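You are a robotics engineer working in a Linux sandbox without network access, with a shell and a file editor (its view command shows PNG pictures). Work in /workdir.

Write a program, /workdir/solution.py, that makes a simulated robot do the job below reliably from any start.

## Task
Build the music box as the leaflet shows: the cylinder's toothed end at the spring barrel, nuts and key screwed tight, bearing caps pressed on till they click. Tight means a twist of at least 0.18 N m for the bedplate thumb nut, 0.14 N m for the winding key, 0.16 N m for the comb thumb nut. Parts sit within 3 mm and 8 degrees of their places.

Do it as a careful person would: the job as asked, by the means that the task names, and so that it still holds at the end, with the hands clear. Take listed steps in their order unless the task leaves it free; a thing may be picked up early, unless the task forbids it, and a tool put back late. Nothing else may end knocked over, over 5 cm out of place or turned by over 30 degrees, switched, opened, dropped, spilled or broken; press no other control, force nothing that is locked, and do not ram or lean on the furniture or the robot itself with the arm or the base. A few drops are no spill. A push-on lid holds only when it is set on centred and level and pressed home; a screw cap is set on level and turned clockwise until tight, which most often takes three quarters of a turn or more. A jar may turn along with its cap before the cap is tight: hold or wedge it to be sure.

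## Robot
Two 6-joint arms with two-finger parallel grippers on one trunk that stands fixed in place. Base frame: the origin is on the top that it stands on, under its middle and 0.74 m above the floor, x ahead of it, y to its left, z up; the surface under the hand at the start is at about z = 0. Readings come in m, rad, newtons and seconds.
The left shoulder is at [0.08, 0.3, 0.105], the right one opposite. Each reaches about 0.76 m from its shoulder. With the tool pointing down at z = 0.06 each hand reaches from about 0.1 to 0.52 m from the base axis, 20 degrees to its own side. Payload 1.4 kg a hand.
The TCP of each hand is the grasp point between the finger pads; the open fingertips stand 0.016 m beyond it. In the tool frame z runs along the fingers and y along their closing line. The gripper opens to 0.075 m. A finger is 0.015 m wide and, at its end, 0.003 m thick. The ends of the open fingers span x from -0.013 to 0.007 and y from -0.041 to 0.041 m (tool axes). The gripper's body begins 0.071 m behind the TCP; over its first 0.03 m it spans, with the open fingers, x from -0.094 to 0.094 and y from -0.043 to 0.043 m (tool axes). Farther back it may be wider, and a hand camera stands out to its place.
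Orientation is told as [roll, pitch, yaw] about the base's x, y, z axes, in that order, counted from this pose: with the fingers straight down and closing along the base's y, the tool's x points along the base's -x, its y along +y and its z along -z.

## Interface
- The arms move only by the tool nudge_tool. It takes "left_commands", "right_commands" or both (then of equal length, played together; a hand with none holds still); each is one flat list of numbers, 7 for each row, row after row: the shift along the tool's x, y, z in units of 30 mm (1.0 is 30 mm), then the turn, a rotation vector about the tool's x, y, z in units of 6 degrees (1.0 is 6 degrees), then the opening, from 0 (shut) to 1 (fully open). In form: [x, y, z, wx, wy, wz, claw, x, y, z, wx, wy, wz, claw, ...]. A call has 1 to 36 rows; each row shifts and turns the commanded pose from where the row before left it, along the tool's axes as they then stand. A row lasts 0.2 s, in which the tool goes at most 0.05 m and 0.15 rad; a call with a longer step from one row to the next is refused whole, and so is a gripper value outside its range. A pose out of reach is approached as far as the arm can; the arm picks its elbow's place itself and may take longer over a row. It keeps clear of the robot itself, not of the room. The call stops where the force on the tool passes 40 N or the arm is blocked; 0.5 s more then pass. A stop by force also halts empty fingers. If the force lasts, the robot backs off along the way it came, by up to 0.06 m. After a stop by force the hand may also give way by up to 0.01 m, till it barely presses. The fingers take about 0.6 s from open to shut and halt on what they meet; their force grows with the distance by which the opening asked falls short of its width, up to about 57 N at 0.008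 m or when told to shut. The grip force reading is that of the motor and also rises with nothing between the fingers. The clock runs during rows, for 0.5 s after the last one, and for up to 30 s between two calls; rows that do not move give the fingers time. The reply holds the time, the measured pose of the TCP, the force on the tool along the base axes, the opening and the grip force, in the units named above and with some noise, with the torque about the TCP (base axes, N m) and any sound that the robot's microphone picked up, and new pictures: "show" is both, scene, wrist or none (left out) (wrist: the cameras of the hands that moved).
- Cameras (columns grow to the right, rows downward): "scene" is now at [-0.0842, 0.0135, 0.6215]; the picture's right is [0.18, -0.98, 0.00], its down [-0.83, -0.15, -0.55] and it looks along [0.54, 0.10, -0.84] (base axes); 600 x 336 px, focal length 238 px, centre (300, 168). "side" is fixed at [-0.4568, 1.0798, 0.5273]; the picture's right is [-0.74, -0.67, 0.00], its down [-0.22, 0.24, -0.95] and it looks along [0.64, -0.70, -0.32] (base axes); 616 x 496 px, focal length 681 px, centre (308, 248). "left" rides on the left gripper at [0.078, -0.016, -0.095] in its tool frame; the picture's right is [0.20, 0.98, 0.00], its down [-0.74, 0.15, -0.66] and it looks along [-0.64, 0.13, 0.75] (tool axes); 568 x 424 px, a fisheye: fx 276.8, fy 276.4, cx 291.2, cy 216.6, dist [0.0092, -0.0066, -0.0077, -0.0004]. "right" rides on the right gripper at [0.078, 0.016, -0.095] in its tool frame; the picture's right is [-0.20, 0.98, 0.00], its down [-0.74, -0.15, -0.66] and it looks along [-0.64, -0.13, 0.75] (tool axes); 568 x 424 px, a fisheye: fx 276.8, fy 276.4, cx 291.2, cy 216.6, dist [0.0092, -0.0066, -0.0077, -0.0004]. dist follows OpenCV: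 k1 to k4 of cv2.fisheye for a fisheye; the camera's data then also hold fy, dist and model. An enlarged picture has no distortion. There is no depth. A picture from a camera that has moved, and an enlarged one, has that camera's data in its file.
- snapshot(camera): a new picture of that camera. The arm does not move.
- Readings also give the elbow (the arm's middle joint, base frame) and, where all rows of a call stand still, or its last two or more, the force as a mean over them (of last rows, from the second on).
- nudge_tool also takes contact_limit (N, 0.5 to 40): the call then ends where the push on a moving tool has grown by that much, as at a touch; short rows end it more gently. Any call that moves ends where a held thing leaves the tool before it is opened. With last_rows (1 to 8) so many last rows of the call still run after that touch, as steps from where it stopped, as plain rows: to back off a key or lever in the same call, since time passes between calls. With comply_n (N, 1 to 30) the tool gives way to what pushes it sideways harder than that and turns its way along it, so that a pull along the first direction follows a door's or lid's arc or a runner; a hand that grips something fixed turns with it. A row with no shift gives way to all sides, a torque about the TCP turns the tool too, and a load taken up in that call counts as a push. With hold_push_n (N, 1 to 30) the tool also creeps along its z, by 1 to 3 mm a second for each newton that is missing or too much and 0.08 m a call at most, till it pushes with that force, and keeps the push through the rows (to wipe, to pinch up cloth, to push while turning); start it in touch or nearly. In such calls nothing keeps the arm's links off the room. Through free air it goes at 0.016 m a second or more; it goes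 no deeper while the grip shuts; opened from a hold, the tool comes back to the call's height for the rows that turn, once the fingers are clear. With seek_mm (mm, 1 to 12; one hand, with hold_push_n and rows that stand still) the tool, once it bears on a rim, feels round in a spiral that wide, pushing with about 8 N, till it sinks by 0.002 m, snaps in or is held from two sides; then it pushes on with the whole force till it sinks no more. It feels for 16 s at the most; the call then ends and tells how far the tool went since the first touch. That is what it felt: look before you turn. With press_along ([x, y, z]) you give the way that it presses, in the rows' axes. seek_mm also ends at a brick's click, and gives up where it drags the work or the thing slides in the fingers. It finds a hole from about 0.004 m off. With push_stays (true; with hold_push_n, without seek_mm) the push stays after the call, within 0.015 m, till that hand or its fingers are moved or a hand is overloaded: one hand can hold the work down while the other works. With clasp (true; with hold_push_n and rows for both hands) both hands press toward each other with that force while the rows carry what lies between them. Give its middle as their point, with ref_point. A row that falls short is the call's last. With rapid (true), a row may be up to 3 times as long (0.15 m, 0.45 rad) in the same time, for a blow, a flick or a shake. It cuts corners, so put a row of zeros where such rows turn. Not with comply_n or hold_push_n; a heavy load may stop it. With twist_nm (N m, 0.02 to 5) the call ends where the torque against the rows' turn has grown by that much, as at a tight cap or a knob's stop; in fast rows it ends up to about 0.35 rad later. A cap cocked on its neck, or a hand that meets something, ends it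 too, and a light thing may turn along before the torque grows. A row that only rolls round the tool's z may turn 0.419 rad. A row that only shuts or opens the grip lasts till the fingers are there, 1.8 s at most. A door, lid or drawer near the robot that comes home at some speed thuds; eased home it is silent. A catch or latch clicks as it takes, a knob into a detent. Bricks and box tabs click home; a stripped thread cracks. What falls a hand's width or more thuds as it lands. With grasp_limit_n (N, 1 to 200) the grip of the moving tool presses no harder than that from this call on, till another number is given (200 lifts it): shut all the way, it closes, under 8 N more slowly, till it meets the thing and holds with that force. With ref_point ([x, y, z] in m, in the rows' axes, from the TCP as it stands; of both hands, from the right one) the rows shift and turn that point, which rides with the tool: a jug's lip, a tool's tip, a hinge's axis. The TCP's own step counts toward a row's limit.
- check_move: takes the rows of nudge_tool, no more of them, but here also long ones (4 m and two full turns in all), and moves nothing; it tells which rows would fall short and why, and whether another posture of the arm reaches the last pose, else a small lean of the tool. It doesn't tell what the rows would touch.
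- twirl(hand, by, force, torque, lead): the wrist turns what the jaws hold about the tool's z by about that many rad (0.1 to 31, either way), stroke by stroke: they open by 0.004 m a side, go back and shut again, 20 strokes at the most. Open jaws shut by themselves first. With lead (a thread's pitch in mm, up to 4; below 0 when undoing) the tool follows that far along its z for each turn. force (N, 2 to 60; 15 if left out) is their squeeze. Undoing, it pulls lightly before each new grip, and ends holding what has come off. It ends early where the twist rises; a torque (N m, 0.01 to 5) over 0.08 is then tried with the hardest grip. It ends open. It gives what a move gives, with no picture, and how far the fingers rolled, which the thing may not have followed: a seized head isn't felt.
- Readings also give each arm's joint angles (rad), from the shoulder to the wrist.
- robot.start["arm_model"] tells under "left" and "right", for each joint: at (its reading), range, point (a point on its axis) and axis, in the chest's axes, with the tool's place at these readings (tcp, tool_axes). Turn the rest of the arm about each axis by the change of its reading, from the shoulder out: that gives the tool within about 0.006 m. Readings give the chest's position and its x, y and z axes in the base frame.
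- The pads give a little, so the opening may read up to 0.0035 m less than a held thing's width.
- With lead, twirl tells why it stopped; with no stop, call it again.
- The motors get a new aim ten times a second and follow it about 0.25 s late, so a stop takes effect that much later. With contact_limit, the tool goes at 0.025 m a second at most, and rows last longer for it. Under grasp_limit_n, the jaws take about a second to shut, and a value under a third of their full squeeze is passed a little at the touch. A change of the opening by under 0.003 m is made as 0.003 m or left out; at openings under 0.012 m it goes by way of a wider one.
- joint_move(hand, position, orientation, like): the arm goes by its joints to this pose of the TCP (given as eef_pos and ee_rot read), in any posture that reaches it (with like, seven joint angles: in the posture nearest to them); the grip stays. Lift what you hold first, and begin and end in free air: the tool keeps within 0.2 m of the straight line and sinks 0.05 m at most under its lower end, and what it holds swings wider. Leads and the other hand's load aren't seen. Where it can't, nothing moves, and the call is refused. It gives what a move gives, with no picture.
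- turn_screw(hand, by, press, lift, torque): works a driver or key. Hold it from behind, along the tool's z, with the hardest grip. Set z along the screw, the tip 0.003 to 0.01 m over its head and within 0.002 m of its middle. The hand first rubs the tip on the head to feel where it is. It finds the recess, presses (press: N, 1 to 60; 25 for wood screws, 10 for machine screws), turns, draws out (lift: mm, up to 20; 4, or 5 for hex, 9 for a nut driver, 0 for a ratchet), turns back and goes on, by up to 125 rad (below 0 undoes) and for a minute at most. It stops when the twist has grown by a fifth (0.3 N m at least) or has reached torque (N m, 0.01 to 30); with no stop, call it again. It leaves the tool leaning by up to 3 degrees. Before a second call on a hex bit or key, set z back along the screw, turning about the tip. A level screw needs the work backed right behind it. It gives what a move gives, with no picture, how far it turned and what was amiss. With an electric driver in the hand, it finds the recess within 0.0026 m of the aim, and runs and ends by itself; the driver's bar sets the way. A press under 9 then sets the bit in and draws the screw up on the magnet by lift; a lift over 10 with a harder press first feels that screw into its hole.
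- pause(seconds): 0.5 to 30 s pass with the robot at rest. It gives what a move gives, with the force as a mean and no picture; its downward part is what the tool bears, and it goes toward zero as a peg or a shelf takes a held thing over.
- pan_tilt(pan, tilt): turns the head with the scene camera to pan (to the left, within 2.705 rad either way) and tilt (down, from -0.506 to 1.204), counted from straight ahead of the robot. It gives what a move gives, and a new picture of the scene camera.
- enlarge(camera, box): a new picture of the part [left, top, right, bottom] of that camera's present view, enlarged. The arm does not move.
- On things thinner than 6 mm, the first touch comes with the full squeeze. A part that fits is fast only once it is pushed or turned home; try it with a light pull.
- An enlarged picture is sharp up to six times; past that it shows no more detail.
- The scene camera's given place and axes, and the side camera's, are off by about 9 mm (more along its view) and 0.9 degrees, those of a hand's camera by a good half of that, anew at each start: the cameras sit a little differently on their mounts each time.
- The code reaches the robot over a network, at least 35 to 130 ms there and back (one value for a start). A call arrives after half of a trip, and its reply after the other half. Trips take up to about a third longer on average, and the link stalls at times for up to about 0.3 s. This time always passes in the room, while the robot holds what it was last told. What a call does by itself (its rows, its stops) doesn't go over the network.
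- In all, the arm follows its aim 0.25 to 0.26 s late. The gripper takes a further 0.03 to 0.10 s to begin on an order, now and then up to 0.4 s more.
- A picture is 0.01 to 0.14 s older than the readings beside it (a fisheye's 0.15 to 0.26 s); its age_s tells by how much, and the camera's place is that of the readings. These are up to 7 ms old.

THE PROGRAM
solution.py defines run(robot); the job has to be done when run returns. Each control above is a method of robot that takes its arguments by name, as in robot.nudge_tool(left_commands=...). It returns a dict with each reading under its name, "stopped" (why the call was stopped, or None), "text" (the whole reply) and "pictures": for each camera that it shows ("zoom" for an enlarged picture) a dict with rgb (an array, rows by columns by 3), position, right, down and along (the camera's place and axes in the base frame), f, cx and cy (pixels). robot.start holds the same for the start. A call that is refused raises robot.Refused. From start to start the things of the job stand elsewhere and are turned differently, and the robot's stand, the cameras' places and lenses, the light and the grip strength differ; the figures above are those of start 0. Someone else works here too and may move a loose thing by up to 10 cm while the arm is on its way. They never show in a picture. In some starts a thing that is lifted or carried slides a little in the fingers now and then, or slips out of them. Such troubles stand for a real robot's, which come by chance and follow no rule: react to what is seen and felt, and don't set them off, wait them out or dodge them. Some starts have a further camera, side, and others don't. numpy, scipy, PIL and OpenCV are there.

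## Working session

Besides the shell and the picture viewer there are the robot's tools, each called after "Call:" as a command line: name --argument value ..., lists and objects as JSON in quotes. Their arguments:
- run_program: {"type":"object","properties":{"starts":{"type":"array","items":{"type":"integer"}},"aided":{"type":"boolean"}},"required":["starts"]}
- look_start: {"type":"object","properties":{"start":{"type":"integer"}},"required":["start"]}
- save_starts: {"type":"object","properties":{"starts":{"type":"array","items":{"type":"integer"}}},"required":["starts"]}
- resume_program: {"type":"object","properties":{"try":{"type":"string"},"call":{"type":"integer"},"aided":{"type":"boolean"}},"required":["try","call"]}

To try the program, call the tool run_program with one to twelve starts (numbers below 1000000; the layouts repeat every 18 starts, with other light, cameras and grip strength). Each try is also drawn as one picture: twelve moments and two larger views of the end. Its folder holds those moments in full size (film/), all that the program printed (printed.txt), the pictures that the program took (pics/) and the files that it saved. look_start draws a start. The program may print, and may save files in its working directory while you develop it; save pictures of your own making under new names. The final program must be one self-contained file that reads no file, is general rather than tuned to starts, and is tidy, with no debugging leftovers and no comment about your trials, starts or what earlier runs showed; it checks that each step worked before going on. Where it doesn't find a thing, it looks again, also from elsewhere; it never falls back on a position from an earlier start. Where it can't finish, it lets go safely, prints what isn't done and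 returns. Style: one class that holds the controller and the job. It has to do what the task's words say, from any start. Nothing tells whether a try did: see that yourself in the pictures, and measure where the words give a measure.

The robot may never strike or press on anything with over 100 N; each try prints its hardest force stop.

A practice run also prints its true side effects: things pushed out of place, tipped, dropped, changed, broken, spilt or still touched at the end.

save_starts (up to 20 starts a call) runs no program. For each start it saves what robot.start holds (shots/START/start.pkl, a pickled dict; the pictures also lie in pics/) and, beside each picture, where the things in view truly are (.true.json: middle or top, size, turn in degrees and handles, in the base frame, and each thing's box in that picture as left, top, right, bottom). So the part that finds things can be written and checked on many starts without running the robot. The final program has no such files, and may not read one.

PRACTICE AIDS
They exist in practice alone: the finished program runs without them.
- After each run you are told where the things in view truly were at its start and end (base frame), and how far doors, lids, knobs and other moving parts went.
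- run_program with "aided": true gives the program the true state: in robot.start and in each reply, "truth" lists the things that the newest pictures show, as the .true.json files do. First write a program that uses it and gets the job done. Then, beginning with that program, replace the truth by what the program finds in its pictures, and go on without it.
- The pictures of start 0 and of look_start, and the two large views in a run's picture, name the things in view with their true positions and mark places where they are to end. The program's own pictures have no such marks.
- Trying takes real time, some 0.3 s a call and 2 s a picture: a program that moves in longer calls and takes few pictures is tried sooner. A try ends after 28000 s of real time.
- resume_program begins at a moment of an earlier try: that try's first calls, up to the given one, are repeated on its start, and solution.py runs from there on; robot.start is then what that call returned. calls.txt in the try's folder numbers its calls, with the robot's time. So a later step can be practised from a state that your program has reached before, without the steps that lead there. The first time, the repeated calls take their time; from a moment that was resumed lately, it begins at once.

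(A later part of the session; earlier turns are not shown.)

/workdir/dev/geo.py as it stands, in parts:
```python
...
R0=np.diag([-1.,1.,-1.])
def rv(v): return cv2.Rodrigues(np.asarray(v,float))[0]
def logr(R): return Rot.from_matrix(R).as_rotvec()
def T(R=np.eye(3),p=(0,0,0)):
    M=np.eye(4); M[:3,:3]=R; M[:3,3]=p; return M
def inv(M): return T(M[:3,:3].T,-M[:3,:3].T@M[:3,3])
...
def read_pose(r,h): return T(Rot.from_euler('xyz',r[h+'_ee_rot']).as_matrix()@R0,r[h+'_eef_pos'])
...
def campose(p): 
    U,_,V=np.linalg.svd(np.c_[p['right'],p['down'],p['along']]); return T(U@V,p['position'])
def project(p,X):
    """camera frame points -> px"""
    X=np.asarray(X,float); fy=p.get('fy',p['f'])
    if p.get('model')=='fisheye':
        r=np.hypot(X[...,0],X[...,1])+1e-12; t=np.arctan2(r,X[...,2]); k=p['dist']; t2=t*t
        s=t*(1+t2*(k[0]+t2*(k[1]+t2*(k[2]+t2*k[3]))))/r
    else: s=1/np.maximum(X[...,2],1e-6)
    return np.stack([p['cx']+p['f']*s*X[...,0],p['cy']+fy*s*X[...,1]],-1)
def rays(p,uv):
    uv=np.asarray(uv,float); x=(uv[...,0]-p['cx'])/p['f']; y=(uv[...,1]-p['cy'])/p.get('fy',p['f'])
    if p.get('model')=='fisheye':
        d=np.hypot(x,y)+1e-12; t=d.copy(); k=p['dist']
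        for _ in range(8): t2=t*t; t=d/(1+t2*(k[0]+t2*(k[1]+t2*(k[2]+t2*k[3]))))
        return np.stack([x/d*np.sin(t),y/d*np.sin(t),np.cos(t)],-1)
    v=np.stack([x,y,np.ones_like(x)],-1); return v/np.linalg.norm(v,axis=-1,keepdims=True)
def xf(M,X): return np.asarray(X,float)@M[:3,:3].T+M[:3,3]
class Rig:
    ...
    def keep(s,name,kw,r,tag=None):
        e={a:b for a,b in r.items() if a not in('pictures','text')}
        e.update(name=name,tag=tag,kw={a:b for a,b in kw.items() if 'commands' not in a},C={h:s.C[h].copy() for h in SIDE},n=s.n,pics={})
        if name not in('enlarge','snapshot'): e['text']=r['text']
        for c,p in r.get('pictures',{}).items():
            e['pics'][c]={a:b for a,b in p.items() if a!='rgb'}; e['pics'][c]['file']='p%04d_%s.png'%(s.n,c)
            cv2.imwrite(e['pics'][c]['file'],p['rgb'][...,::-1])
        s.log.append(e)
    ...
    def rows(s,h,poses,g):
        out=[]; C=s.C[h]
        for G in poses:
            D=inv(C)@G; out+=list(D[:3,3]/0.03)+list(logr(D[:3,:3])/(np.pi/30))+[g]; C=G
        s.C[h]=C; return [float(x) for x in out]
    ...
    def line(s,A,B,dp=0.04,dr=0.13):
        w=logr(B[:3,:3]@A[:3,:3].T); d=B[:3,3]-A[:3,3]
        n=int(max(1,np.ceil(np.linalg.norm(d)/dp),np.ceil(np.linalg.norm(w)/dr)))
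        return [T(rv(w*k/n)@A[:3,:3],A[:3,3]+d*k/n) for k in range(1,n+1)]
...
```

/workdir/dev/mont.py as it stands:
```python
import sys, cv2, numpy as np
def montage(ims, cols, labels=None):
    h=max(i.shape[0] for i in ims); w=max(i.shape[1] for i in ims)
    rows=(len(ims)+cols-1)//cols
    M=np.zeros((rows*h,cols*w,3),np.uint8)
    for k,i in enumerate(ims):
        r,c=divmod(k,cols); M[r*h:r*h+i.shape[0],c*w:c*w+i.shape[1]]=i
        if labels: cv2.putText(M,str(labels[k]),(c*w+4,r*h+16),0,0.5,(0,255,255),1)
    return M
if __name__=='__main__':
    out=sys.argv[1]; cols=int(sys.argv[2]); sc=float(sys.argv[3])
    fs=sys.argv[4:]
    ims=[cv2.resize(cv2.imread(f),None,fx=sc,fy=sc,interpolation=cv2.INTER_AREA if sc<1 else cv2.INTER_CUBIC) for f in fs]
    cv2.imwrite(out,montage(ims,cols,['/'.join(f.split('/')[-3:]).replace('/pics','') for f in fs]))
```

Call:
run_program --starts '[10,1]' --aided true

```text
start 10: the program ran to its end; ended at 197 s after 137 calls; force stops 0; side effects: none; picture: runs/007_start10/film.png
truly, at the start (base frame, m): bedplate middle [0.42, 0.235, 0.026], turned -90.0 degrees; spring barrel middle [0.237, 0.283, 0.012], turned -107.0 degrees; pinned cylinder middle [0.387, -0.27, 0.018], turned 11.0 degrees; steel comb middle [0.567, -0.518, 0.006], turned -130.0 degrees; governor middle [0.254, -0.254, 0.024], turned 174.0 degrees; governor fan middle [0.316, -0.346, 0.007], turned 149.0 degrees; large bell middle [0.111, -0.148, 0.013], turned -29.0 degrees; middle bell middle [0.355, -0.453, 0.013], turned 106.0 degrees; small bell middle [0.183, -0.319, 0.013], turned 101.0 degrees; bedplate thumb nut middle [0.314, 0.153, 0.009], turned -11.0 degrees; bedplate thumb nut middle [0.313, 0.245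, 0.009], turned -92.0 degrees; winding key middle [0.167, 0.089, 0.007], turned 45.0 degrees; bearing cap middle [0.267, 0.148, 0.008], turned 20.0 degrees; bearing cap middle [0.153, 0.21, 0.008], turned 117.0 degrees; comb thumb nut middle [0.464, -0.38, 0.009], turned 18.0 degrees; comb thumb nut middle [0.13, -0.436, 0.009], turned -96.0 degrees
truly, at the end (base frame, m): bedplate middle [0.42, 0.235, 0.026], turned -90.0 degrees; spring barrel middle [0.237, 0.283, 0.012], turned -107.0 degrees; pinned cylinder middle [0.387, -0.27, 0.018], turned 11.0 degrees; steel comb middle [0.567, -0.518, 0.006], turned -130.0 degrees; governor middle [0.254, -0.254, 0.024], turned 174.0 degrees; governor fan middle [0.316, -0.346, 0.007], turned 149.0 degrees; large bell middle [0.111, -0.148, 0.013], turned -29.0 degrees; middle bell middle [0.355, -0.453, 0.013], turned 106.0 degrees; small bell middle [0.183, -0.319, 0.013], turned 101.0 degrees; bedplate thumb nut middle [0.314, 0.153, 0.009], turned -11.0 degrees; bedplate thumb nut middle [0.313, 0.245, 0.009], turned -92.0 degrees; winding key middle [0.167, 0.089, 0.007], turned 45.0 degrees; bearing cap middle [0.267, 0.148, 0.008], turned 20.0 degrees; bearing cap middle [0.153, 0.21, 0.008], turned 117.0 degrees; comb thumb nut middle [0.464, -0.38, 0.009], turned 18.0 degrees; comb thumb nut middle [0.13, -0.436, 0.009], turned -96.0 degrees
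0.8
clock: 1.6
left_eef_pos: [0.3987, 0.2927, 0.1126]
left_ee_rot: [-0.014, 0.009, 0.005]
left_wrist_force: [0.4, -0.4, 1.1]
left_torque: [-0.04, -0.06, -0.01]
left_grip_width: 0.075
left_finger_force: 0.0
left_joint angles: [0.012, 0.44, 0.0, 1.337, 1.372, 1.557, 0.017]
left_elbow: [0.1919, 0.2978, 0.344]
right_eef_pos: [0.3982, -0.295, 0.1216]
right_ee_rot: [0.012, 0.019, 0.018]
right_wrist_force: [-0.3, 0.2, 0.3]
right_torque: [-0.01, -0.01, 0.04]
right_grip_width: 0.075
right_finger_force: 0.1
right_joint angles: [0.01, 0.452, 0.0, 1.286, 1.422, 1.559, -0.009]
right_elbow: [0.1952, -0.299, 0.343]
chest position: [-0.0, 0.0001, 0.1048]
chest axes: [[1.0, 0.0, 0.0], [0.0, 1.0, 0.0], [0.0, 0.0, 1.0]]
head pan, tilt: [0.035, 0.991]

start 1: the program ran to its end; ended at 197 s after 137 calls; force stops 0; side effects: none; picture: runs/007_start1/film.png
truly, at the start (base frame, m): bedplate middle [0.47, 0.185, 0.026], turned -90.0 degrees; spring barrel middle [0.357, 0.214, 0.012], turned -37.0 degrees; pinned cylinder middle [0.602, -0.415, 0.018], turned 150.0 degrees; steel comb middle [0.379, -0.365, 0.006], turned -16.0 degrees; governor middle [0.4, -0.509, 0.024], turned 58.0 degrees; governor fan middle [0.399, -0.435, 0.007], turned -154.0 degrees; large bell middle [0.237, 0.03, 0.013], turned -16.0 degrees; middle bell middle [0.244, -0.421, 0.013], turned 1.0 degrees; small bell middle [0.255, -0.164, 0.013], turned -24.0 degrees; bedplate thumb nut middle [0.306, 0.08, 0.009], turned 108.0 degrees; bedplate thumb nut middle [0.269, 0.126, 0.009], turned 83.0 degrees; winding key middle [0.078, -0.01, 0.007], turned 98.0 degrees; bearing cap middle [0.2, 0.145, 0.008], turned 24.0 degrees; bearing cap middle [0.372, 0.316, 0.008], turned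 85.0 degrees; comb thumb nut middle [0.455, -0.431, 0.009], turned 52.0 degrees; comb thumb nut middle [0.536, -0.512, 0.009], turned 25.0 degrees
truly, at the end (base frame, m): bedplate middle [0.47, 0.185, 0.026], turned -90.0 degrees; spring barrel middle [0.357, 0.214, 0.012], turned -37.0 degrees; pinned cylinder middle [0.602, -0.415, 0.018], turned 150.0 degrees; steel comb middle [0.379, -0.365, 0.006], turned -16.0 degrees; governor middle [0.4, -0.509, 0.024], turned 58.0 degrees; governor fan middle [0.399, -0.435, 0.007], turned -154.0 degrees; large bell middle [0.237, 0.03, 0.013], turned -16.0 degrees; middle bell middle [0.244, -0.421, 0.013], turned 1.0 degrees; small bell middle [0.255, -0.164, 0.013], turned -24.0 degrees; bedplate thumb nut middle [0.306, 0.08, 0.009], turned 108.0 degrees; bedplate thumb nut middle [0.269, 0.126, 0.009], turned 83.0 degrees; winding key middle [0.078, -0.01, 0.007], turned 98.0 degrees; bearing cap middle [0.2, 0.145, 0.008], turned 24.0 degrees; bearing cap middle [0.372, 0.316, 0.008], turned 85.0 degrees; comb thumb nut middle [0.455, -0.431, 0.009], turned 52.0 degrees; comb thumb nut middle [0.536, -0.512, 0.009], turned 25.0 degrees
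0.8
clock: 1.6
left_eef_pos: [0.3981, 0.2935, 0.1131]
left_ee_rot: [-0.012, 0.01, 0.009]
left_wrist_force: [-0.2, 0.5, -1.0]
left_torque: [-0.02, 0.01, -0.02]
left_grip_width: 0.0751
left_finger_force: 0.1
left_joint angles: [0.01, 0.44, 0.0, 1.335, 1.377, 1.559, 0.019]
left_elbow: [0.1931, 0.2989, 0.3441]
right_eef_pos: [0.3981, -0.2938, 0.1221]
right_ee_rot: [0.012, 0.017, -0.003]
right_wrist_force: [0.0, 0.4, -0.2]
right_torque: [0.01, 0.02, -0.03]
right_grip_width: 0.0751
right_finger_force: 0.0
right_joint angles: [0.009, 0.45, 0.0, 1.285, 1.422, 1.559, 0.014]
right_elbow: [0.195, -0.2988, 0.3429]
chest position: [0.0, -0.0001, 0.105]
chest axes: [[1.0, 0.0, 0.0], [0.0, 1.0, 0.0], [0.0, 0.0, 1.0]]
head pan, tilt: [-0.154, 1.031]
```

```bash
cd /workdir; F=(runs/007_start10/p0*zoom.png); echo ${#F[@]}; python3 dev/mont.py dev/m1.png 3 1 ${F[@]:0:6}; python3 dev/mont.py dev/m2.png 3 1 ${F[@]:14:3}  ${F[@]:24:3}
```

```text
27
```

View /workdir/dev/m1.png

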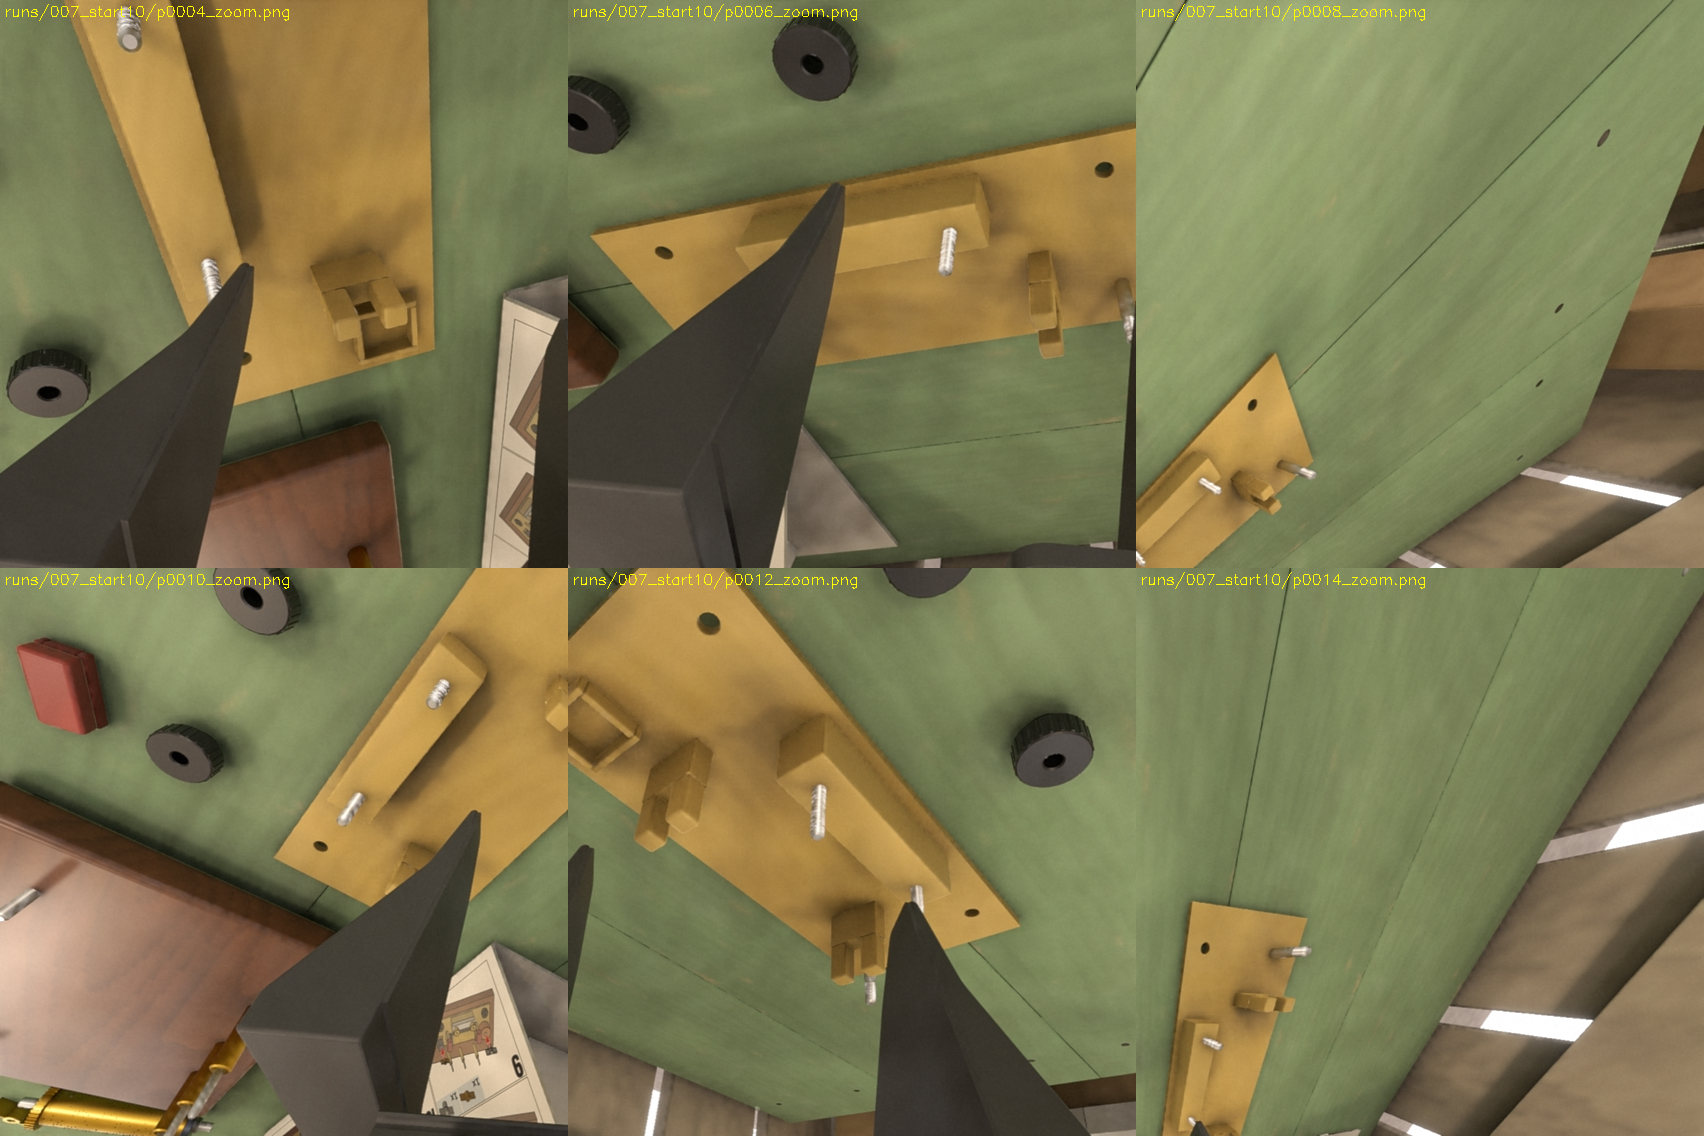

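View /workdir/dev/m2.png

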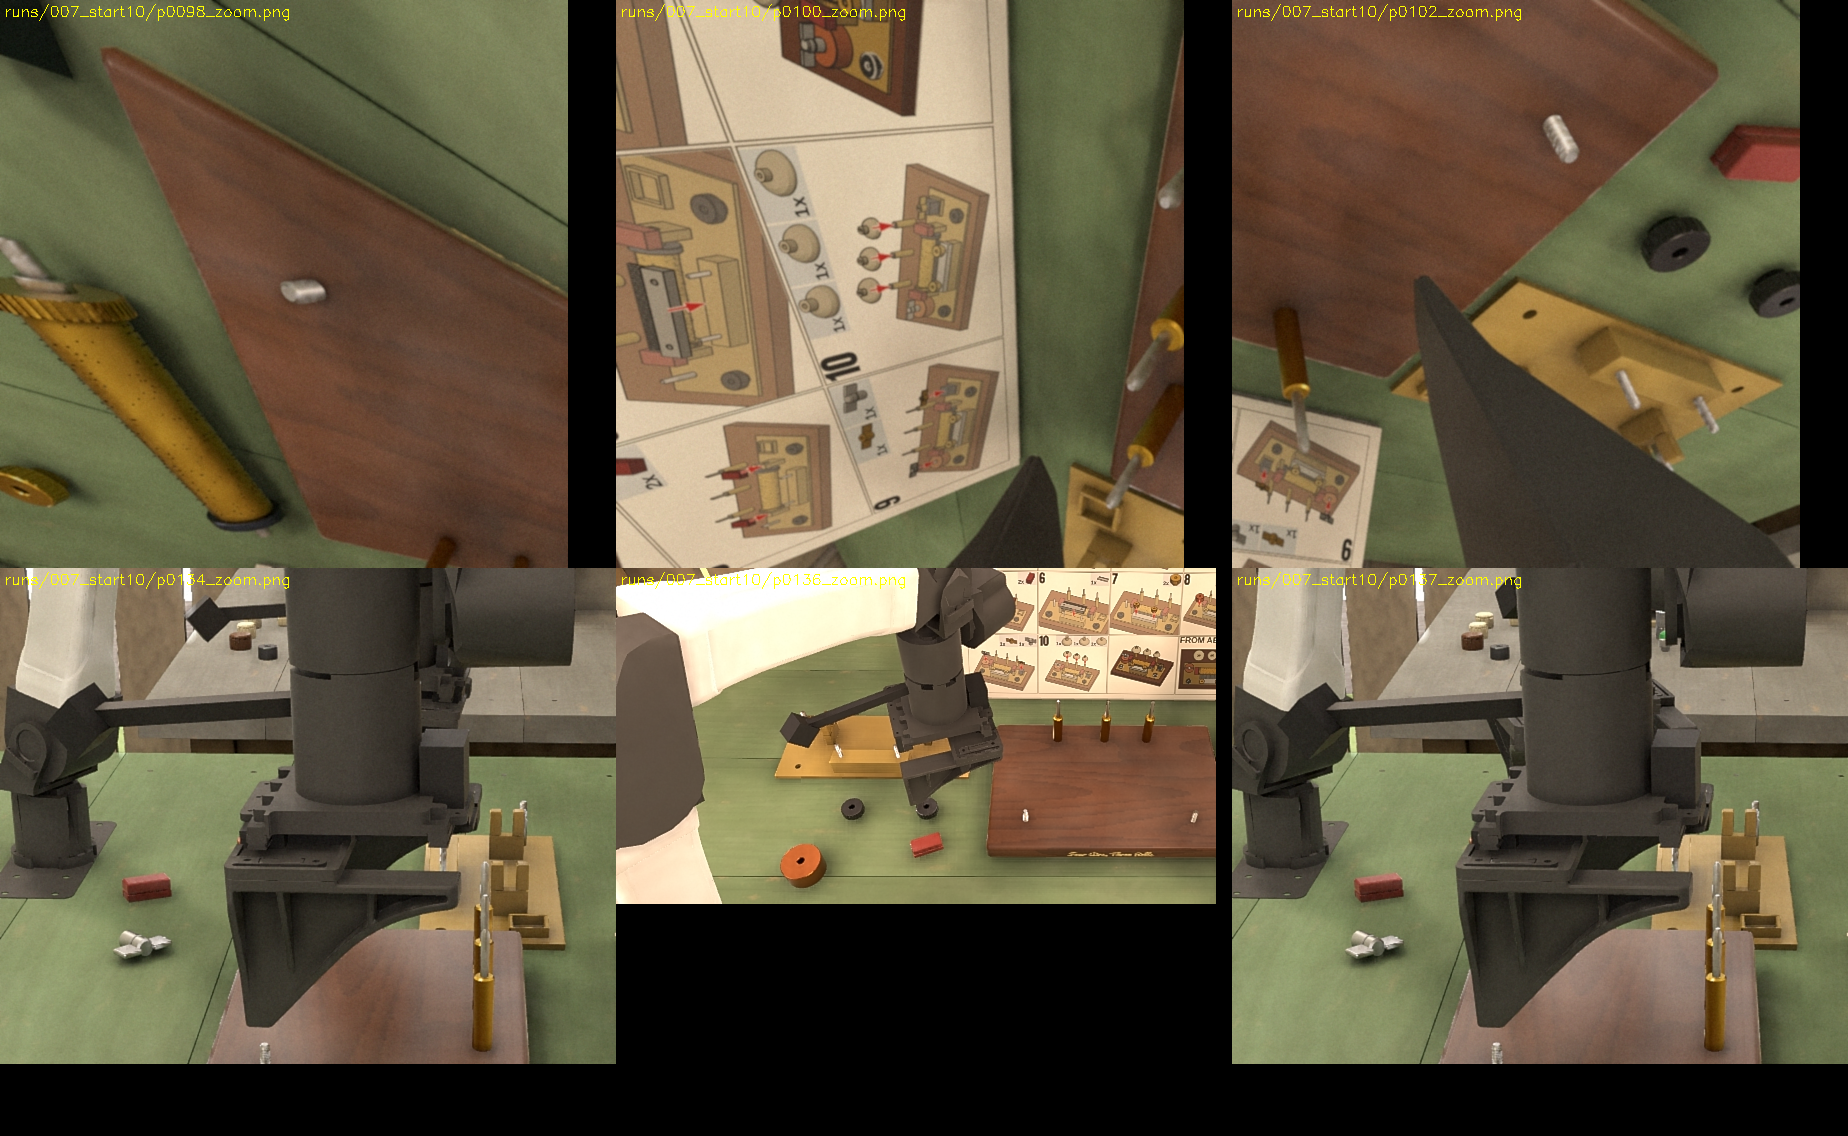

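```bash
cd /workdir
cat > dev/fit.py <<'E'
from geo import *
class Shape:
    """Edges (fillet centre lines) and convex solids of a rigid thing; built in mm."""
    def __init__(s): s.rows=[]; s.solids=[]
    def edge(s,P,t,rho,n1,n2,w,wc=0.0):
        n=len(P); f=lambda a,k:np.broadcast_to(np.asarray(a,float),(n,k))
        s.rows.append(np.hstack([P*1e-3,f(t,3),f(n1,3),f(n2,3),f([rho*1e-3,w,wc],3)]))
    def box(s,lo,hi,rho=0.0,w=1.0,wc=0.0,step=3.0,foot=1.0,n=None):
        lo,hi=np.array(lo,float),np.array(hi,float); c=(lo+hi)/2; h=(hi-lo)/2; I=np.eye(3)
        s.solids.append(np.vstack([np.c_[I,hi*1e-3],np.c_[-I,-lo*1e-3]]))
        if w==0: return s
        for a in range(3):
            b,d=(a+1)%3,(a+2)%3; k=max(2,int(round(2*h[a]/step))) if n is None else n[a]
            if k==0: continue
            u=(np.arange(k)+0.5)/k*2-1
            for sb in (1,-1):
                for sd in (1,-1):
                    low=(b==2 and sb<0) or (d==2 and sd<0)
                    P=c+np.outer(u*(h[a]-rho),I[a])+I[b]*sb*(h[b]-rho)+I[d]*sd*(h[d]-rho)
                    s.edge(P,I[a],rho,I[b]*sb,I[d]*sd,w*(foot if low else 1),wc)
        return s
    def rim(s,c,r,up=1,rho=0.0,w=1.0,wc=1.0,n=36,axis=2,hole=False):
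        I=np.eye(3); a,b,z=I[(axis+1)%3],I[(axis+2)%3],I[axis]; t=(np.arange(n)+0.5)*2*np.pi/n
        out=np.outer(np.cos(t),a)+np.outer(np.sin(t),b); sg=-1 if hole else 1
        s.edge(np.array(c,float)+out*(r-sg*rho)-z*up*rho,np.cross(z,out),rho,z*up,out*sg,w,wc); return s
    def rod(s,c,r,z0,z1,rho=0.0,side=1.0,top=1.0,foot=0.0,wc=0.0,n=24,m=5,axis=2):
        I=np.eye(3); a,b,z=I[(axis+1)%3],I[(axis+2)%3],I[axis]; c=c[0]*a+c[1]*b
        t=np.arange(12)*np.pi/6; N=np.outer(np.cos(t),a)+np.outer(np.sin(t),b)
        s.solids.append(np.vstack([np.c_[N,(N@c+r*0.966)*1e-3],np.r_[z,z1*1e-3],np.r_[-z,-z0*1e-3]]))
        if side:
            P=c+np.outer(z0+(z1-z0)*(np.arange(m)+0.5)/m,z)
            for sg in (1,-1): s.edge(P,z*sg,r,0,0,side)
        if top: s.rim(c+z*z1,r,1,rho,top,wc,n,axis)
        if foot: s.rim(c+z*z0,r,-1,rho,foot,wc if axis!=2 else 0,n,axis)
        return s
    def add(s,o,M,edges=True):
        R,p=M[:3,:3],M[:3,3]
        for e in o.rows if edges else []:
            e=e.copy(); e[:,:12]=(e[:,:12].reshape(-1,3)@R.T).reshape(-1,12); e[:,:3]+=p; s.rows.append(e)
        for q in o.solids: N=q[:,:3]@R.T; s.solids.append(np.c_[N,q[:,3]+N@p])
        return s
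    def outline(s,eye):
        E=np.vstack(s.rows); P,t,n1,n2=E[:,:3],E[:,3:6],E[:,6:9],E[:,9:12]; v=eye-P; v/=np.linalg.norm(v,axis=1)[:,None]
        f1,f2=(n1*v).sum(1)>0,(n2*v).sum(1)>0; limb=~n1.any(1); crease=f1&f2
        n=np.cross(t,v); L=np.linalg.norm(n,axis=1); n/=L[:,None]+1e-9
        n*=np.where(((n1+n2)*n).sum(1)<0,-1,1)[:,None]
        n[crease]=(n1+n2)[crease]*0.7071
        w=np.where(crease,E[:,14],E[:,13])*(f1|f2|limb)*(L>0.2)
        return P+n*E[:,12:13],t,w,n
def hidden(solids,X,eye,margin=-0.0003):
    out=np.zeros(len(X),bool); D=eye-X
    for q in solids:
        a=D@q[:,:3].T; b=q[:,3]+margin-X@q[:,:3].T; t=b/np.where(np.abs(a)<1e-12,1e-12,a)
        out|=np.maximum(np.where(a<0,t,0).max(1),0)<np.where(a>=0,t,1).min(1).clip(None,1)
    return out
def prep(p,C=None):
    p=dict(p); lab=cv2.cvtColor(p['rgb'].astype(np.float32)/255,cv2.COLOR_RGB2Lab)
    p['lab']=cv2.GaussianBlur(lab*np.float32([1,1.5,1]),(0,0),0.8); p['C']=campose(p) if C is None else C
    return p
def samples(shape,M,p,blocks=()):
    eye=xf(inv(M),p['C'][:3,3]); X,t,w,n=shape.outline(eye); idx=np.flatnonzero(w>0)
    idx=idx[~hidden(shape.solids,X[idx],eye)]
    if len(blocks): idx=idx[~hidden(blocks,xf(M,X[idx]),p['C'][:3,3],0.0012)]
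    A=inv(p['C'])@M; Xc=xf(A,X[idx]); uv=project(p,Xc); H,W=p['rgb'].shape[:2]
    good=(uv[:,0]>4)&(uv[:,0]<W-5)&(uv[:,1]>4)&(uv[:,1]<H-5)&(Xc[:,2]>0.02)
    if p.get('model')=='fisheye': good&=np.hypot(uv[:,0]-p['cx'],uv[:,1]-p['cy'])<272
    idx,Xc,uv=idx[good],Xc[good],uv[good]
    D=np.stack([(project(p,Xc+A[:3,k]*1e-5)-uv)*1e5 for k in range(3)],-1)
    d=np.einsum('nij,nj->ni',D,t[idx]); d/=np.linalg.norm(d,axis=1)[:,None]+1e-9
    nn=np.c_[-d[:,1],d[:,0]]; g=np.einsum('ni,nij->nj',nn,D)
    sg=np.where((g*n[idx]).sum(1)<0,-1,1)[:,None]
    return dict(idx=idx,X=X[idx],uv=uv,n=nn*sg,g=g*sg,w=w[idx])
def profiles(p,uv,n,L):
    k=np.arange(-L-1,L+2); t=np.c_[n[:,1],-n[:,0]]
    pts=(uv[:,None,None]+n[:,None,None]*k[None,None,:,None]+t[:,None,None]*np.array([-1.5,0,1.5])[None,:,None,None]-0.5).astype(np.float32)
    I=cv2.remap(p['lab'],pts.reshape(len(uv),-1,2),None,cv2.INTER_LINEAR,borderMode=cv2.BORDER_REPLICATE).reshape(len(uv),3,-1,3)
    m=I.mean(1); gn=np.linalg.norm(m[:,2:]-m[:,:-2],axis=-1)/2; gt=np.linalg.norm(I[:,2,1:-1]-I[:,0,1:-1],axis=-1)/3
    return gn,gt
def match(p,S,L):
    gn,gt=profiles(p,S['uv'],S['n'],L+1); k=np.arange(-L,L+1); c=gn[:,1:-1]
    sc=np.where((c>=gn[:,:-2])&(c>gn[:,2:])&(c>1.5*gt[:,1:-1]),c/(c+4.0),0)*np.exp(-0.5*(k/(0.9*L))**2)
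    b=sc.argmax(1); i=np.arange(len(b)); a0,a1,a2=gn[i,b],gn[i,b+1],gn[i,b+2]
    return k[b]+np.clip(0.5*(a0-a2)/np.minimum(a0-2*a1+a2,-1e-6),-.5,.5),np.where((sc[i,b]>0)&(a1>0.7),a1/(a1+4.0),0)
def step_pose(M,x,pivot):
    R=rv(x[3:]); return M@T(R,x[:3]+pivot-R@pivot)
def fit(shape,M0,views,sig,blocks=(),ranges=(10,6,4,3,2,2),M=None,pivot=np.zeros(3),px=1.5):
    M=M0.copy() if M is None else M; W0=np.diag(1/np.asarray(sig,float)**2)
    for L in ranges:
        J=[];r=[];w=[];w0=[]
        for p in views:
            S=samples(shape,M,p,blocks)
            if len(S['w'])==0: continue
            d,q=match(p,S,L); J.append(np.c_[S['g'],np.cross(S['X']-pivot,S['g'])]); r.append(d); w.append(q*S['w']); w0.append(S['w'])
        if not J: return M,0.0,np.linalg.inv(W0)
        J,r,w,w0=np.vstack(J),np.concatenate(r),np.concatenate(w),np.concatenate(w0)
        D=inv(M0)@M; x0=np.r_[xf(D,pivot)-pivot,logr(D[:3,:3])]; x=np.zeros(6)
        for c in (L*1.0,L*0.6,L*0.4,L*0.3):
            e=r-J@x; k=w/(1+(e/max(c,0.6))**2)**2/(px*max(1,L/3))**2
            H=J.T@(J*k[:,None])+W0; x=np.linalg.solve(H,J.T@(k*r)-W0@x0)
        M=step_pose(M,x,pivot)
    e=r-J@x
    return M,float((w0*(w>0.15*w0)*(np.abs(e)<1.2)).sum()/w0.sum()),np.linalg.inv(H)
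def gradients(p,blur):
    im=cv2.GaussianBlur(p['lab'],(0,0),blur); gx=cv2.Sobel(im,-1,1,0,scale=blur/8); gy=cv2.Sobel(im,-1,0,1,scale=blur/8)
    out=[]
    for a in np.arange(8)*np.pi/8:
        g=np.linalg.norm(gx*np.cos(a)+gy*np.sin(a),axis=-1)-np.linalg.norm(gy*np.cos(a)-gx*np.sin(a),axis=-1); g=np.maximum(g,0); out.append(g/(g+4))
    return np.array(out)
def shift_search(shape,M,p,R,blocks=(),blur=2.0,st=2):
    """best image shift of the outline within R px"""
    S=samples(shape,M,p,blocks)
    if len(S['w'])<4: return 0,np.zeros(2)
    if ('G',blur) not in p: p['G',blur]=gradients(p,blur)
    G=p['G',blur]; o=np.round(np.arctan2(S['n'][:,1],S['n'][:,0])/(np.pi/8)).astype(int)%8; k=np.arange(-R,R+1,st)
    u=(S['uv'][:,0,None].astype(int)+k).clip(0,G.shape[2]-1); v=(S['uv'][:,1,None].astype(int)+k).clip(0,G.shape[1]-1)
    sc=np.einsum('n,nij->ij',S['w']/S['w'].sum(),G[o[:,None,None],v[:,:,None],u[:,None,:]]); i,j=np.unravel_index(sc.argmax(),sc.shape)
    return sc[i,j],np.array([k[j],k[i]],float)
def turn_about_eye(M,p,X,d):
    """turn M about the camera so that its point X shifts by d px"""
    a=xf(inv(p['C'])@M,X); b=rays(p,project(p,a)+d); a/=np.linalg.norm(a)
    return p['C']@T(rv(np.cross(a,b)))@inv(p['C'])@M
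def draw(im,shape,M,p,blocks=(),sc=1,col=(0,0,255)):
    S=samples(shape,M,p,blocks)
    for (u,v),n in zip(S['uv']*sc-0.5,S['n']): cv2.line(im,(int(16*(u-n[1]*1.5)),int(16*(v+n[0]*1.5))),(int(16*(u+n[1]*1.5)),int(16*(v-n[0]*1.5))),col,1,cv2.LINE_AA,4)
    return im
def load(run,e,cam,C=None):
    p=dict(e['pics'][cam]); p['rgb']=cv2.imread(run+'/'+p['file'])[...,::-1]; return prep(p,C)
E
cat > dev/a4.py <<'E'
import sys,json; sys.path.insert(0,'dev')
from geo import *
np.set_printoptions(precision=1,suppress=True,linewidth=170)
def bp(f,px,z,off):
    p=json.load(open(f)); C=campose(p); d=C[:3,:3]@rays(p,(np.array(px,float)-off)/1.3475); return (C[:3,3]+d*(z*1e-3-C[2,3])/d[2])*1e3
f='runs/003_start10/pics/008_zoom.json'; o=[808.5,0]
c=np.array([bp(f,q,4,o) for q in [(947,123),(1531,143),(1506,340),(877,318)]]); print(c); m=c.mean(0); ex=(c[1]+c[2]-c[0]-c[3]); L=np.linalg.norm(ex)/2; ex/=2*L; ey=np.cross([0,0,1],ex); k=252/L; print(L,np.linalg.norm(c[0]+c[1]-c[2]-c[3])/2)
def loc(q,z): d=bp(f,q,z,o)-m; return np.array([d@ex,d@ey])*k
for n,q,zs in [('hole',(950,288),[4]),('hole',(1445,306),[4]),('arbor foot',(989,170),[4]),('arbor top',(961,107),[46,52]),('block nl foot',(1068,312),[4]),('block nr foot',(1317,321),[4]),('block nl top',(1053,281),[20,24,28]),('block nr top',(1314,289),[20,24,28]),('block fr top',(1316,245),[24]),('stud foot',(1089,259),[24]),('stud top',(1072,220),[44,48,52]),('stud foot',(1277,265),[24]),('stud top',(1268,226),[44,48,52]),('postR foot l',(1362,233),[4]),('postR foot r',(1387,233),[4]),('postR near top',(1362,160),[44,48,52]),('postR far top',(1369,126),[44,48,52]),('postL foot',(1054,221),[4]),('pocket nl foot',(1428,210),[4]),('pocket nr foot',(1497,212),[4]),('pocket nl top',(1427,197),[10,14]),('pocket fr top',(1503,149),[10,14])]:
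    print(n,[(z,loc(q,z)) for z in zs])
f='runs/003_start10/pics/007_zoom.json'; o=[0,0]
c=np.array([bp(f,q,24,o) for q in [(133,96),(648,114),(694,404),(102,382)]]); print(c); m=c.mean(0); ex=(c[1]+c[2]-c[0]-c[3]); L=np.linalg.norm(ex)/2; ex/=2*L; ey=np.cross([0,0,1],ex); print(L*k,np.linalg.norm(c[0]+c[1]-c[2]-c[3])/2*k,m,ex)
for n,q,zs in [('stud',(197,323),[24]),('stud',(598,338),[24]),('stud top',(196,302),[40,44,48]),('post',(278,136),[24]),('post',(392,140),[24]),('post',(494,144),[24]),('shoulder',(281,81),[60,66,72]),('tip',(283,39),[90,96,102]),('foot',(685,427),[0])]:
    print(n,[(z,loc(q,z)) for z in zs])
E
python3 dev/a4.py
```

```text
[[470.5 375.5   4. ]
 [468.  123.5   4. ]
 [364.  122.7   4. ]
 [366.  375.4   4. ]]
252.3502659224758 104.20857658115094
hole [(4, array([-100.5,  -36. ]))]
hole [(4, array([100.4, -36.2]))]
arbor foot [(4, array([-101.5,   26.7]))]
arbor top [(46, array([-97.7,  23.6])), (52, array([-94. ,  18.2]))]
block nl foot [(4, array([-50. , -45.8]))]
block nr foot [(4, array([ 50.4, -45.9]))]
block nl top [(20, array([-51.8, -42.7])), (24, array([-49.8, -45.7])), (28, array([-47.8, -48.7]))]
block nr top [(20, array([ 51.7, -42.1])), (24, array([ 53. , -45.1])), (28, array([ 54.3, -48.1]))]
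block fr top [(24, array([ 50. , -23.2]))]
stud foot [(24, array([-38.3, -34.2]))]
stud top [(44, array([-39.8, -30.9])), (48, array([-37.8, -34.2])), (52, array([-35.8, -37.4]))]
stud foot [(24, array([ 36.4, -33.9]))]
stud top [(44, array([ 36.6, -30.6])), (48, array([ 38. , -33.8])), (52, array([ 39.5, -37. ]))]
postR foot l [(4, array([61.1, -0.2]))]
postR foot r [(4, array([71.4,  0.2]))]
postR near top [(44, array([67.4,  4.5])), (48, array([68.7,  1. ])), (52, array([70. , -2.5]))]
postR far top [(44, array([67.4, 22.5])), (48, array([68.6, 18.9])), (52, array([69.9, 15.3]))]
postL foot [(4, array([-67.2,   0.5]))]
pocket nl foot [(4, array([86.5, 13.2]))]
pocket nr foot [(4, array([115.3,  13.4]))]
pocket nl top [(10, array([86.7, 15.1])), (14, array([87.8, 11.8]))]
pocket fr top [(10, array([115. ,  42.7])), (14, array([115.9,  39.2]))]
[[ 435.4   88.    24. ]
 [ 432.4 -197.    24. ]
 [ 250.6 -197.6   24. ]
 [ 252.7   88.1   24. ]]
284.9710063172971 181.94594333504284 [342.8 -54.6  24. ] [-0. -1. -0.]
stud [(24, array([-97.9, -55.5]))]
stud [(24, array([100.9, -55.5]))]
stud top [(40, array([-98. , -53.4])), (44, array([-97.7, -55.9])), (48, array([-97.4, -58.5]))]
post [(24, array([-61.7,  66.1]))]
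post [(24, array([ 0.3, 66.1]))]
post [(24, array([55.5, 65.7]))]
shoulder [(60, array([-60.9,  73.9])), (66, array([-60.9,  68.5])), (72, array([-60.8,  63.2]))]
tip [(90, array([-60.5,  75.6])), (96, array([-60.4,  69.9])), (102, array([-60.3,  64.3]))]
foot [(0, array([145.5, -90.5]))]
```

```bash
cd /workdir; cat > dev/ba.py <<'E'
from fit import *
def bundle(make,par,free,groups,L=3,iters=3,sig=None,verbose=True,psig=2.0):
    """groups: dicts with M (model->frame), views, blocks, optional M0,sig. Returns refined par."""
    par=dict(par); p0=dict(par)
    for it in range(iters):
        sh=make(par); var=[make({**par,k:par[k]+0.02}) for k in free]; nf=len(free); per=[]
        for g in groups:
            Js=[];Jd=[];r=[];w=[]
            for p in g['views']:
                S=samples(sh,g['M'],p,g.get('blocks',()))
                if len(S['w'])==0: continue
                d,q=match(p,S,L); eye=xf(inv(g['M']),p['C'][:3,3])
                Jd.append(np.stack([(((lambda X: X[S['idx']]-S['X'] if len(X)==len(np.vstack(sh.rows)) else 0*S['X'])(v.outline(eye)[0]))*S['g']).sum(1)/0.02 for v in var],1))
                Js.append(np.c_[S['g'],np.cross(S['X'],S['g'])]); r.append(d); w.append(q*S['w'])
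            per.append([np.vstack(Js),np.clip(np.vstack(Jd),-30,30),np.concatenate(r),np.concatenate(w),np.zeros(6)])
        y=np.zeros(nf)
        for c in (L,L*0.5,max(0.6,L*0.25),0.6):
            H=np.eye(nf)/psig**2; b=np.array([p0[k]-par[k] for k in free])/psig**2; keep=[]
            for g,(J,D,r,w,x) in zip(groups,per):
                e=r-J@x-D@y; k=w/(1+(e/c)**2)**2; W0=np.diag(1/np.array(g.get('sig',[.05]*3+[.3]*3))**2)
                E=inv(g.get('M0',g['M']))@g['M']; x0=np.r_[E[:3,3],logr(E[:3,:3])]
                A=np.linalg.inv(J.T@(J*k[:,None])+W0); B=J.T@(D*k[:,None]); a=J.T@(k*r)-W0@x0
                H+=D.T@(D*k[:,None])-B.T@A@B; b+=D.T@(k*r)-B.T@A@a; keep.append((A,B,a))
            y=np.linalg.solve(H,b)
            for q,(A,B,a) in zip(per,keep): q[4]=A@(a-B@y)
        for g,q in zip(groups,per): g['M']=step_pose(g['M'],q[4],np.zeros(3))
        for k,v in zip(free,y): par[k]+=v
    e=np.concatenate([(r-J@x-D@y)[w>0] for J,D,r,w,x in per]); sd=np.sqrt(np.diag(np.linalg.inv(H)))
    if verbose: print('mad %.2f'%np.median(np.abs(e)),' '.join('%s=%.2f(%.2f)'%(k,par[k],s) for k,s in zip(free,sd)))
    return par
def finger_blocks(G,width,grow=0.004):
    out=[]
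    for sg in (1,-1):
        pts=np.array([[x,sg*(width/2+y),z] for x,y,z in [(7,0,16),(-10,0,16),(7,4,16),(-10,4,16),(10,0,-60),(-94,0,-60),(10,28,-60),(-94,28,-60)]],float)
        pts[:,[0,2]]*=1e-3; pts[:,1]=sg*(width/2+np.array([0,0,4,4,0,0,28,28])*1e-3)
        from scipy.spatial import ConvexHull
        q=ConvexHull(xf(G,pts)).equations; q=np.unique(q.round(6),axis=0); out.append(np.c_[q[:,:3],-q[:,3]+grow])
    b=Shape().box((-94,-70,-130),(14,70,-52),w=0); out+=Shape().add(b,G).solids
    return out
E
cat > dev/bed.py <<'E'
from ba import *
BED=dict(L=126,W=53,t=4,hx=100.5,hy=-36.2,hr=3.6,bx0=-50,bx1=50,by0=-46,by1=-23,bz=24,sx=38,sy=-34.2,sr=3,sz=48,ax=-101,ay=26.5,ar=3,az=52,
  plx=-66,prx=66,pw=5,py0=0,py1=28,pz=46,ps=4.5,pzs=28,gx=101,gy=27.5,gw=14.4,gz=12)
def bedplate(d):
    s=Shape().box((-d['L'],-d['W'],0),(d['L'],d['W'],d['t']),wc=0.3,step=4)
    s.box((d['bx0'],d['by0'],d['t']),(d['bx1'],d['by1'],d['bz']),rho=0.6,w=0.5,wc=0.3,foot=0.3,n=(20,6,5))
    for g in (1,-1):
        s.rim((g*d['hx'],d['hy'],d['t']),d['hr'],hole=True,n=14)
        s.rod((g*d['sx'],d['sy']),d['sr'],d['bz'],d['sz'],rho=1.0,n=8,m=7)
    s.rod((d['ax'],d['ay']),d['ar'],d['t'],d['az'],rho=1.0,n=8,m=12)
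    pc=(d['py0']+d['py1'])/2
    for x in (d['plx'],d['prx']):
        s.box((x-d['pw'],d['py0'],d['t']),(x+d['pw'],d['py1'],d['pzs']),rho=0.6,w=0.5,wc=0.1,foot=0.3,n=(2,5,5))
        for y0,y1 in ((d['py0'],pc-d['ps']),(pc+d['ps'],d['py1'])): s.box((x-d['pw'],y0,d['pzs']),(x+d['pw'],y1,d['pz']),rho=0.6,w=0.5,wc=0.2,foot=0,n=(3,3,5))
    s.box((d['gx']-d['gw'],d['gy']-d['gw'],d['t']),(d['gx']+d['gw'],d['gy']+d['gw'],d['gz']),rho=0.4,w=0.5,wc=0.2,foot=0.3,n=(7,7,2))
    return s
BASE=dict(L=143,W=91,t=24,rho=3,sx=100,sy=-55.5,sr=3,sz=44,p0=-61.5,p1=0,p2=55.5,py=66,pr=4.5,pz=68,qr=2.4,qz=100,so=0)
def base(d):
    s=Shape().box((-d['L'],-d['W'],0),(d['L'],d['W'],d['t']),rho=d['rho'],foot=0.3,n=(60,40,3))
    for g in (1,-1): s.rod((d['so']+g*d['sx'],d['sy']),d['sr'],d['t'],d['sz'],rho=1.0,n=10,m=7,foot=0.5)
    for k in ('p0','p1','p2'):
        s.rod((d[k],d['py']),d['pr'],d['t'],d['pz'],rho=0.5,n=10,m=10); s.rod((d[k],d['py']),d['qr'],d['pz'],d['qz'],rho=1.5,n=6,m=8)
    return s
def groups_of(run,tags,h,shape,M0):
    log=pickle.load(open(run+'/log.pkl','rb')); out=[]; last=None
    for e in log:
        if 'left_eef_pos' in e: last=e
        if not (e['tag'] or '').startswith(tags): continue
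        if h in e['pics']:
            p=load(run,e,h); bl=finger_blocks(read_pose(last,h),0.075); sc,d=shift_search(shape,M0,p,40,bl)
            M=turn_about_eye(M0,p,np.zeros(3),d); M,q,_=fit(shape,M,[p],[.01]*3+[.1]*3,bl,ranges=(14,10,8,6,4,3,2))
            out.append(dict(M=M,views=[p],blocks=bl,q=q,e=last,tag=e['tag'],run=run,n=e['n'])); p.pop(('G',2.0))
        elif 'zoom' in e['pics']:
            g=out[-1]; g['views'].append(load(run,e,'zoom',g['views'][0]['C']))
    return out
if __name__=='__main__':
    from mont import montage
    G=[]
    for run,c in (('runs/007_start10',(0.42,0.235,0)),('runs/007_start1',(0.47,0.185,0))):
        G+=groups_of(run,('bed',),'left',bedplate(BED),T(Rz(-np.pi/2),c))
    print(np.round([g['q'] for g in G],2))
    free=[k for k in BED if k!='L']; par=BED
    for L in (8,5,3,2): par=bundle(bedplate,par,free,G,L,2,verbose=L<4)
    pickle.dump(par,open('dev/bedpar.pkl','wb'))
    cv2.imwrite('dev/m1.png',montage([draw(np.ascontiguousarray(g['views'][1]['rgb'][...,::-1]),bedplate(par),g['M'],g['views'][1],g['blocks']) for g in (G[0],G[4],G[7])],3))
E
time python3 dev/bed.py
```

```text
[0.58 0.62 0.7  0.76 0.66 0.71 0.69 0.69 0.8  0.71 0.74 0.67 0.78 0.66
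 0.73 0.66 0.69 0.73 0.83 0.69 0.74 0.8  0.66 0.74 0.64 0.71 0.72 0.5
 0.66 0.69 0.69 0.69 0.69 0.7  0.66 0.6  0.65 0.73 0.73 0.72 0.72 0.67
 0.66 0.67 0.67 0.63 0.68 0.81 0.68 0.76 0.79 0.7  0.72 0.69 0.67 0.67
 0.68 0.65 0.67 0.74]
mad 0.36 W=53.00(2.00) t=0.02(0.07) hx=99.93(0.05) hy=-36.86(0.05) hr=3.37(0.03) bx0=-49.89(0.10) bx1=50.00(0.11) by0=-47.97(0.07) by1=-25.98(0.08) bz=22.76(0.12) sx=37.04(0.04) sy=-36.83(0.07) sr=2.29(0.03) sz=45.05(0.18) ax=-101.06(0.08) ay=27.26(0.13) ar=3.14(0.06) az=50.91(0.91) plx=-65.92(0.06) prx=66.12(0.07) pw=4.84(0.04) py0=-0.70(0.11) py1=26.96(0.11) pz=39.88(0.12) ps=4.72(0.08) pzs=20.80(0.54) gx=99.68(0.09) gy=25.63(0.16) gw=13.11(0.08) gz=7.81(0.20)
mad 0.31 W=53.00(2.00) t=0.01(0.07) hx=99.93(0.05) hy=-36.86(0.05) hr=3.36(0.03) bx0=-49.87(0.09) bx1=50.04(0.11) by0=-47.95(0.07) by1=-25.96(0.08) bz=22.70(0.12) sx=37.03(0.04) sy=-36.81(0.07) sr=2.31(0.03) sz=44.91(0.18) ax=-101.05(0.08) ay=27.27(0.13) ar=3.17(0.06) az=50.47(0.87) plx=-65.92(0.06) prx=66.12(0.07) pw=4.82(0.04) py0=-0.74(0.11) py1=26.98(0.11) pz=39.87(0.12) ps=4.71(0.08) pzs=20.64(0.55) gx=99.67(0.09) gy=25.60(0.16) gw=13.14(0.08) gz=7.77(0.20)
real	0m15.449s
user	0m16.127s
sys	0m0.588s
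```

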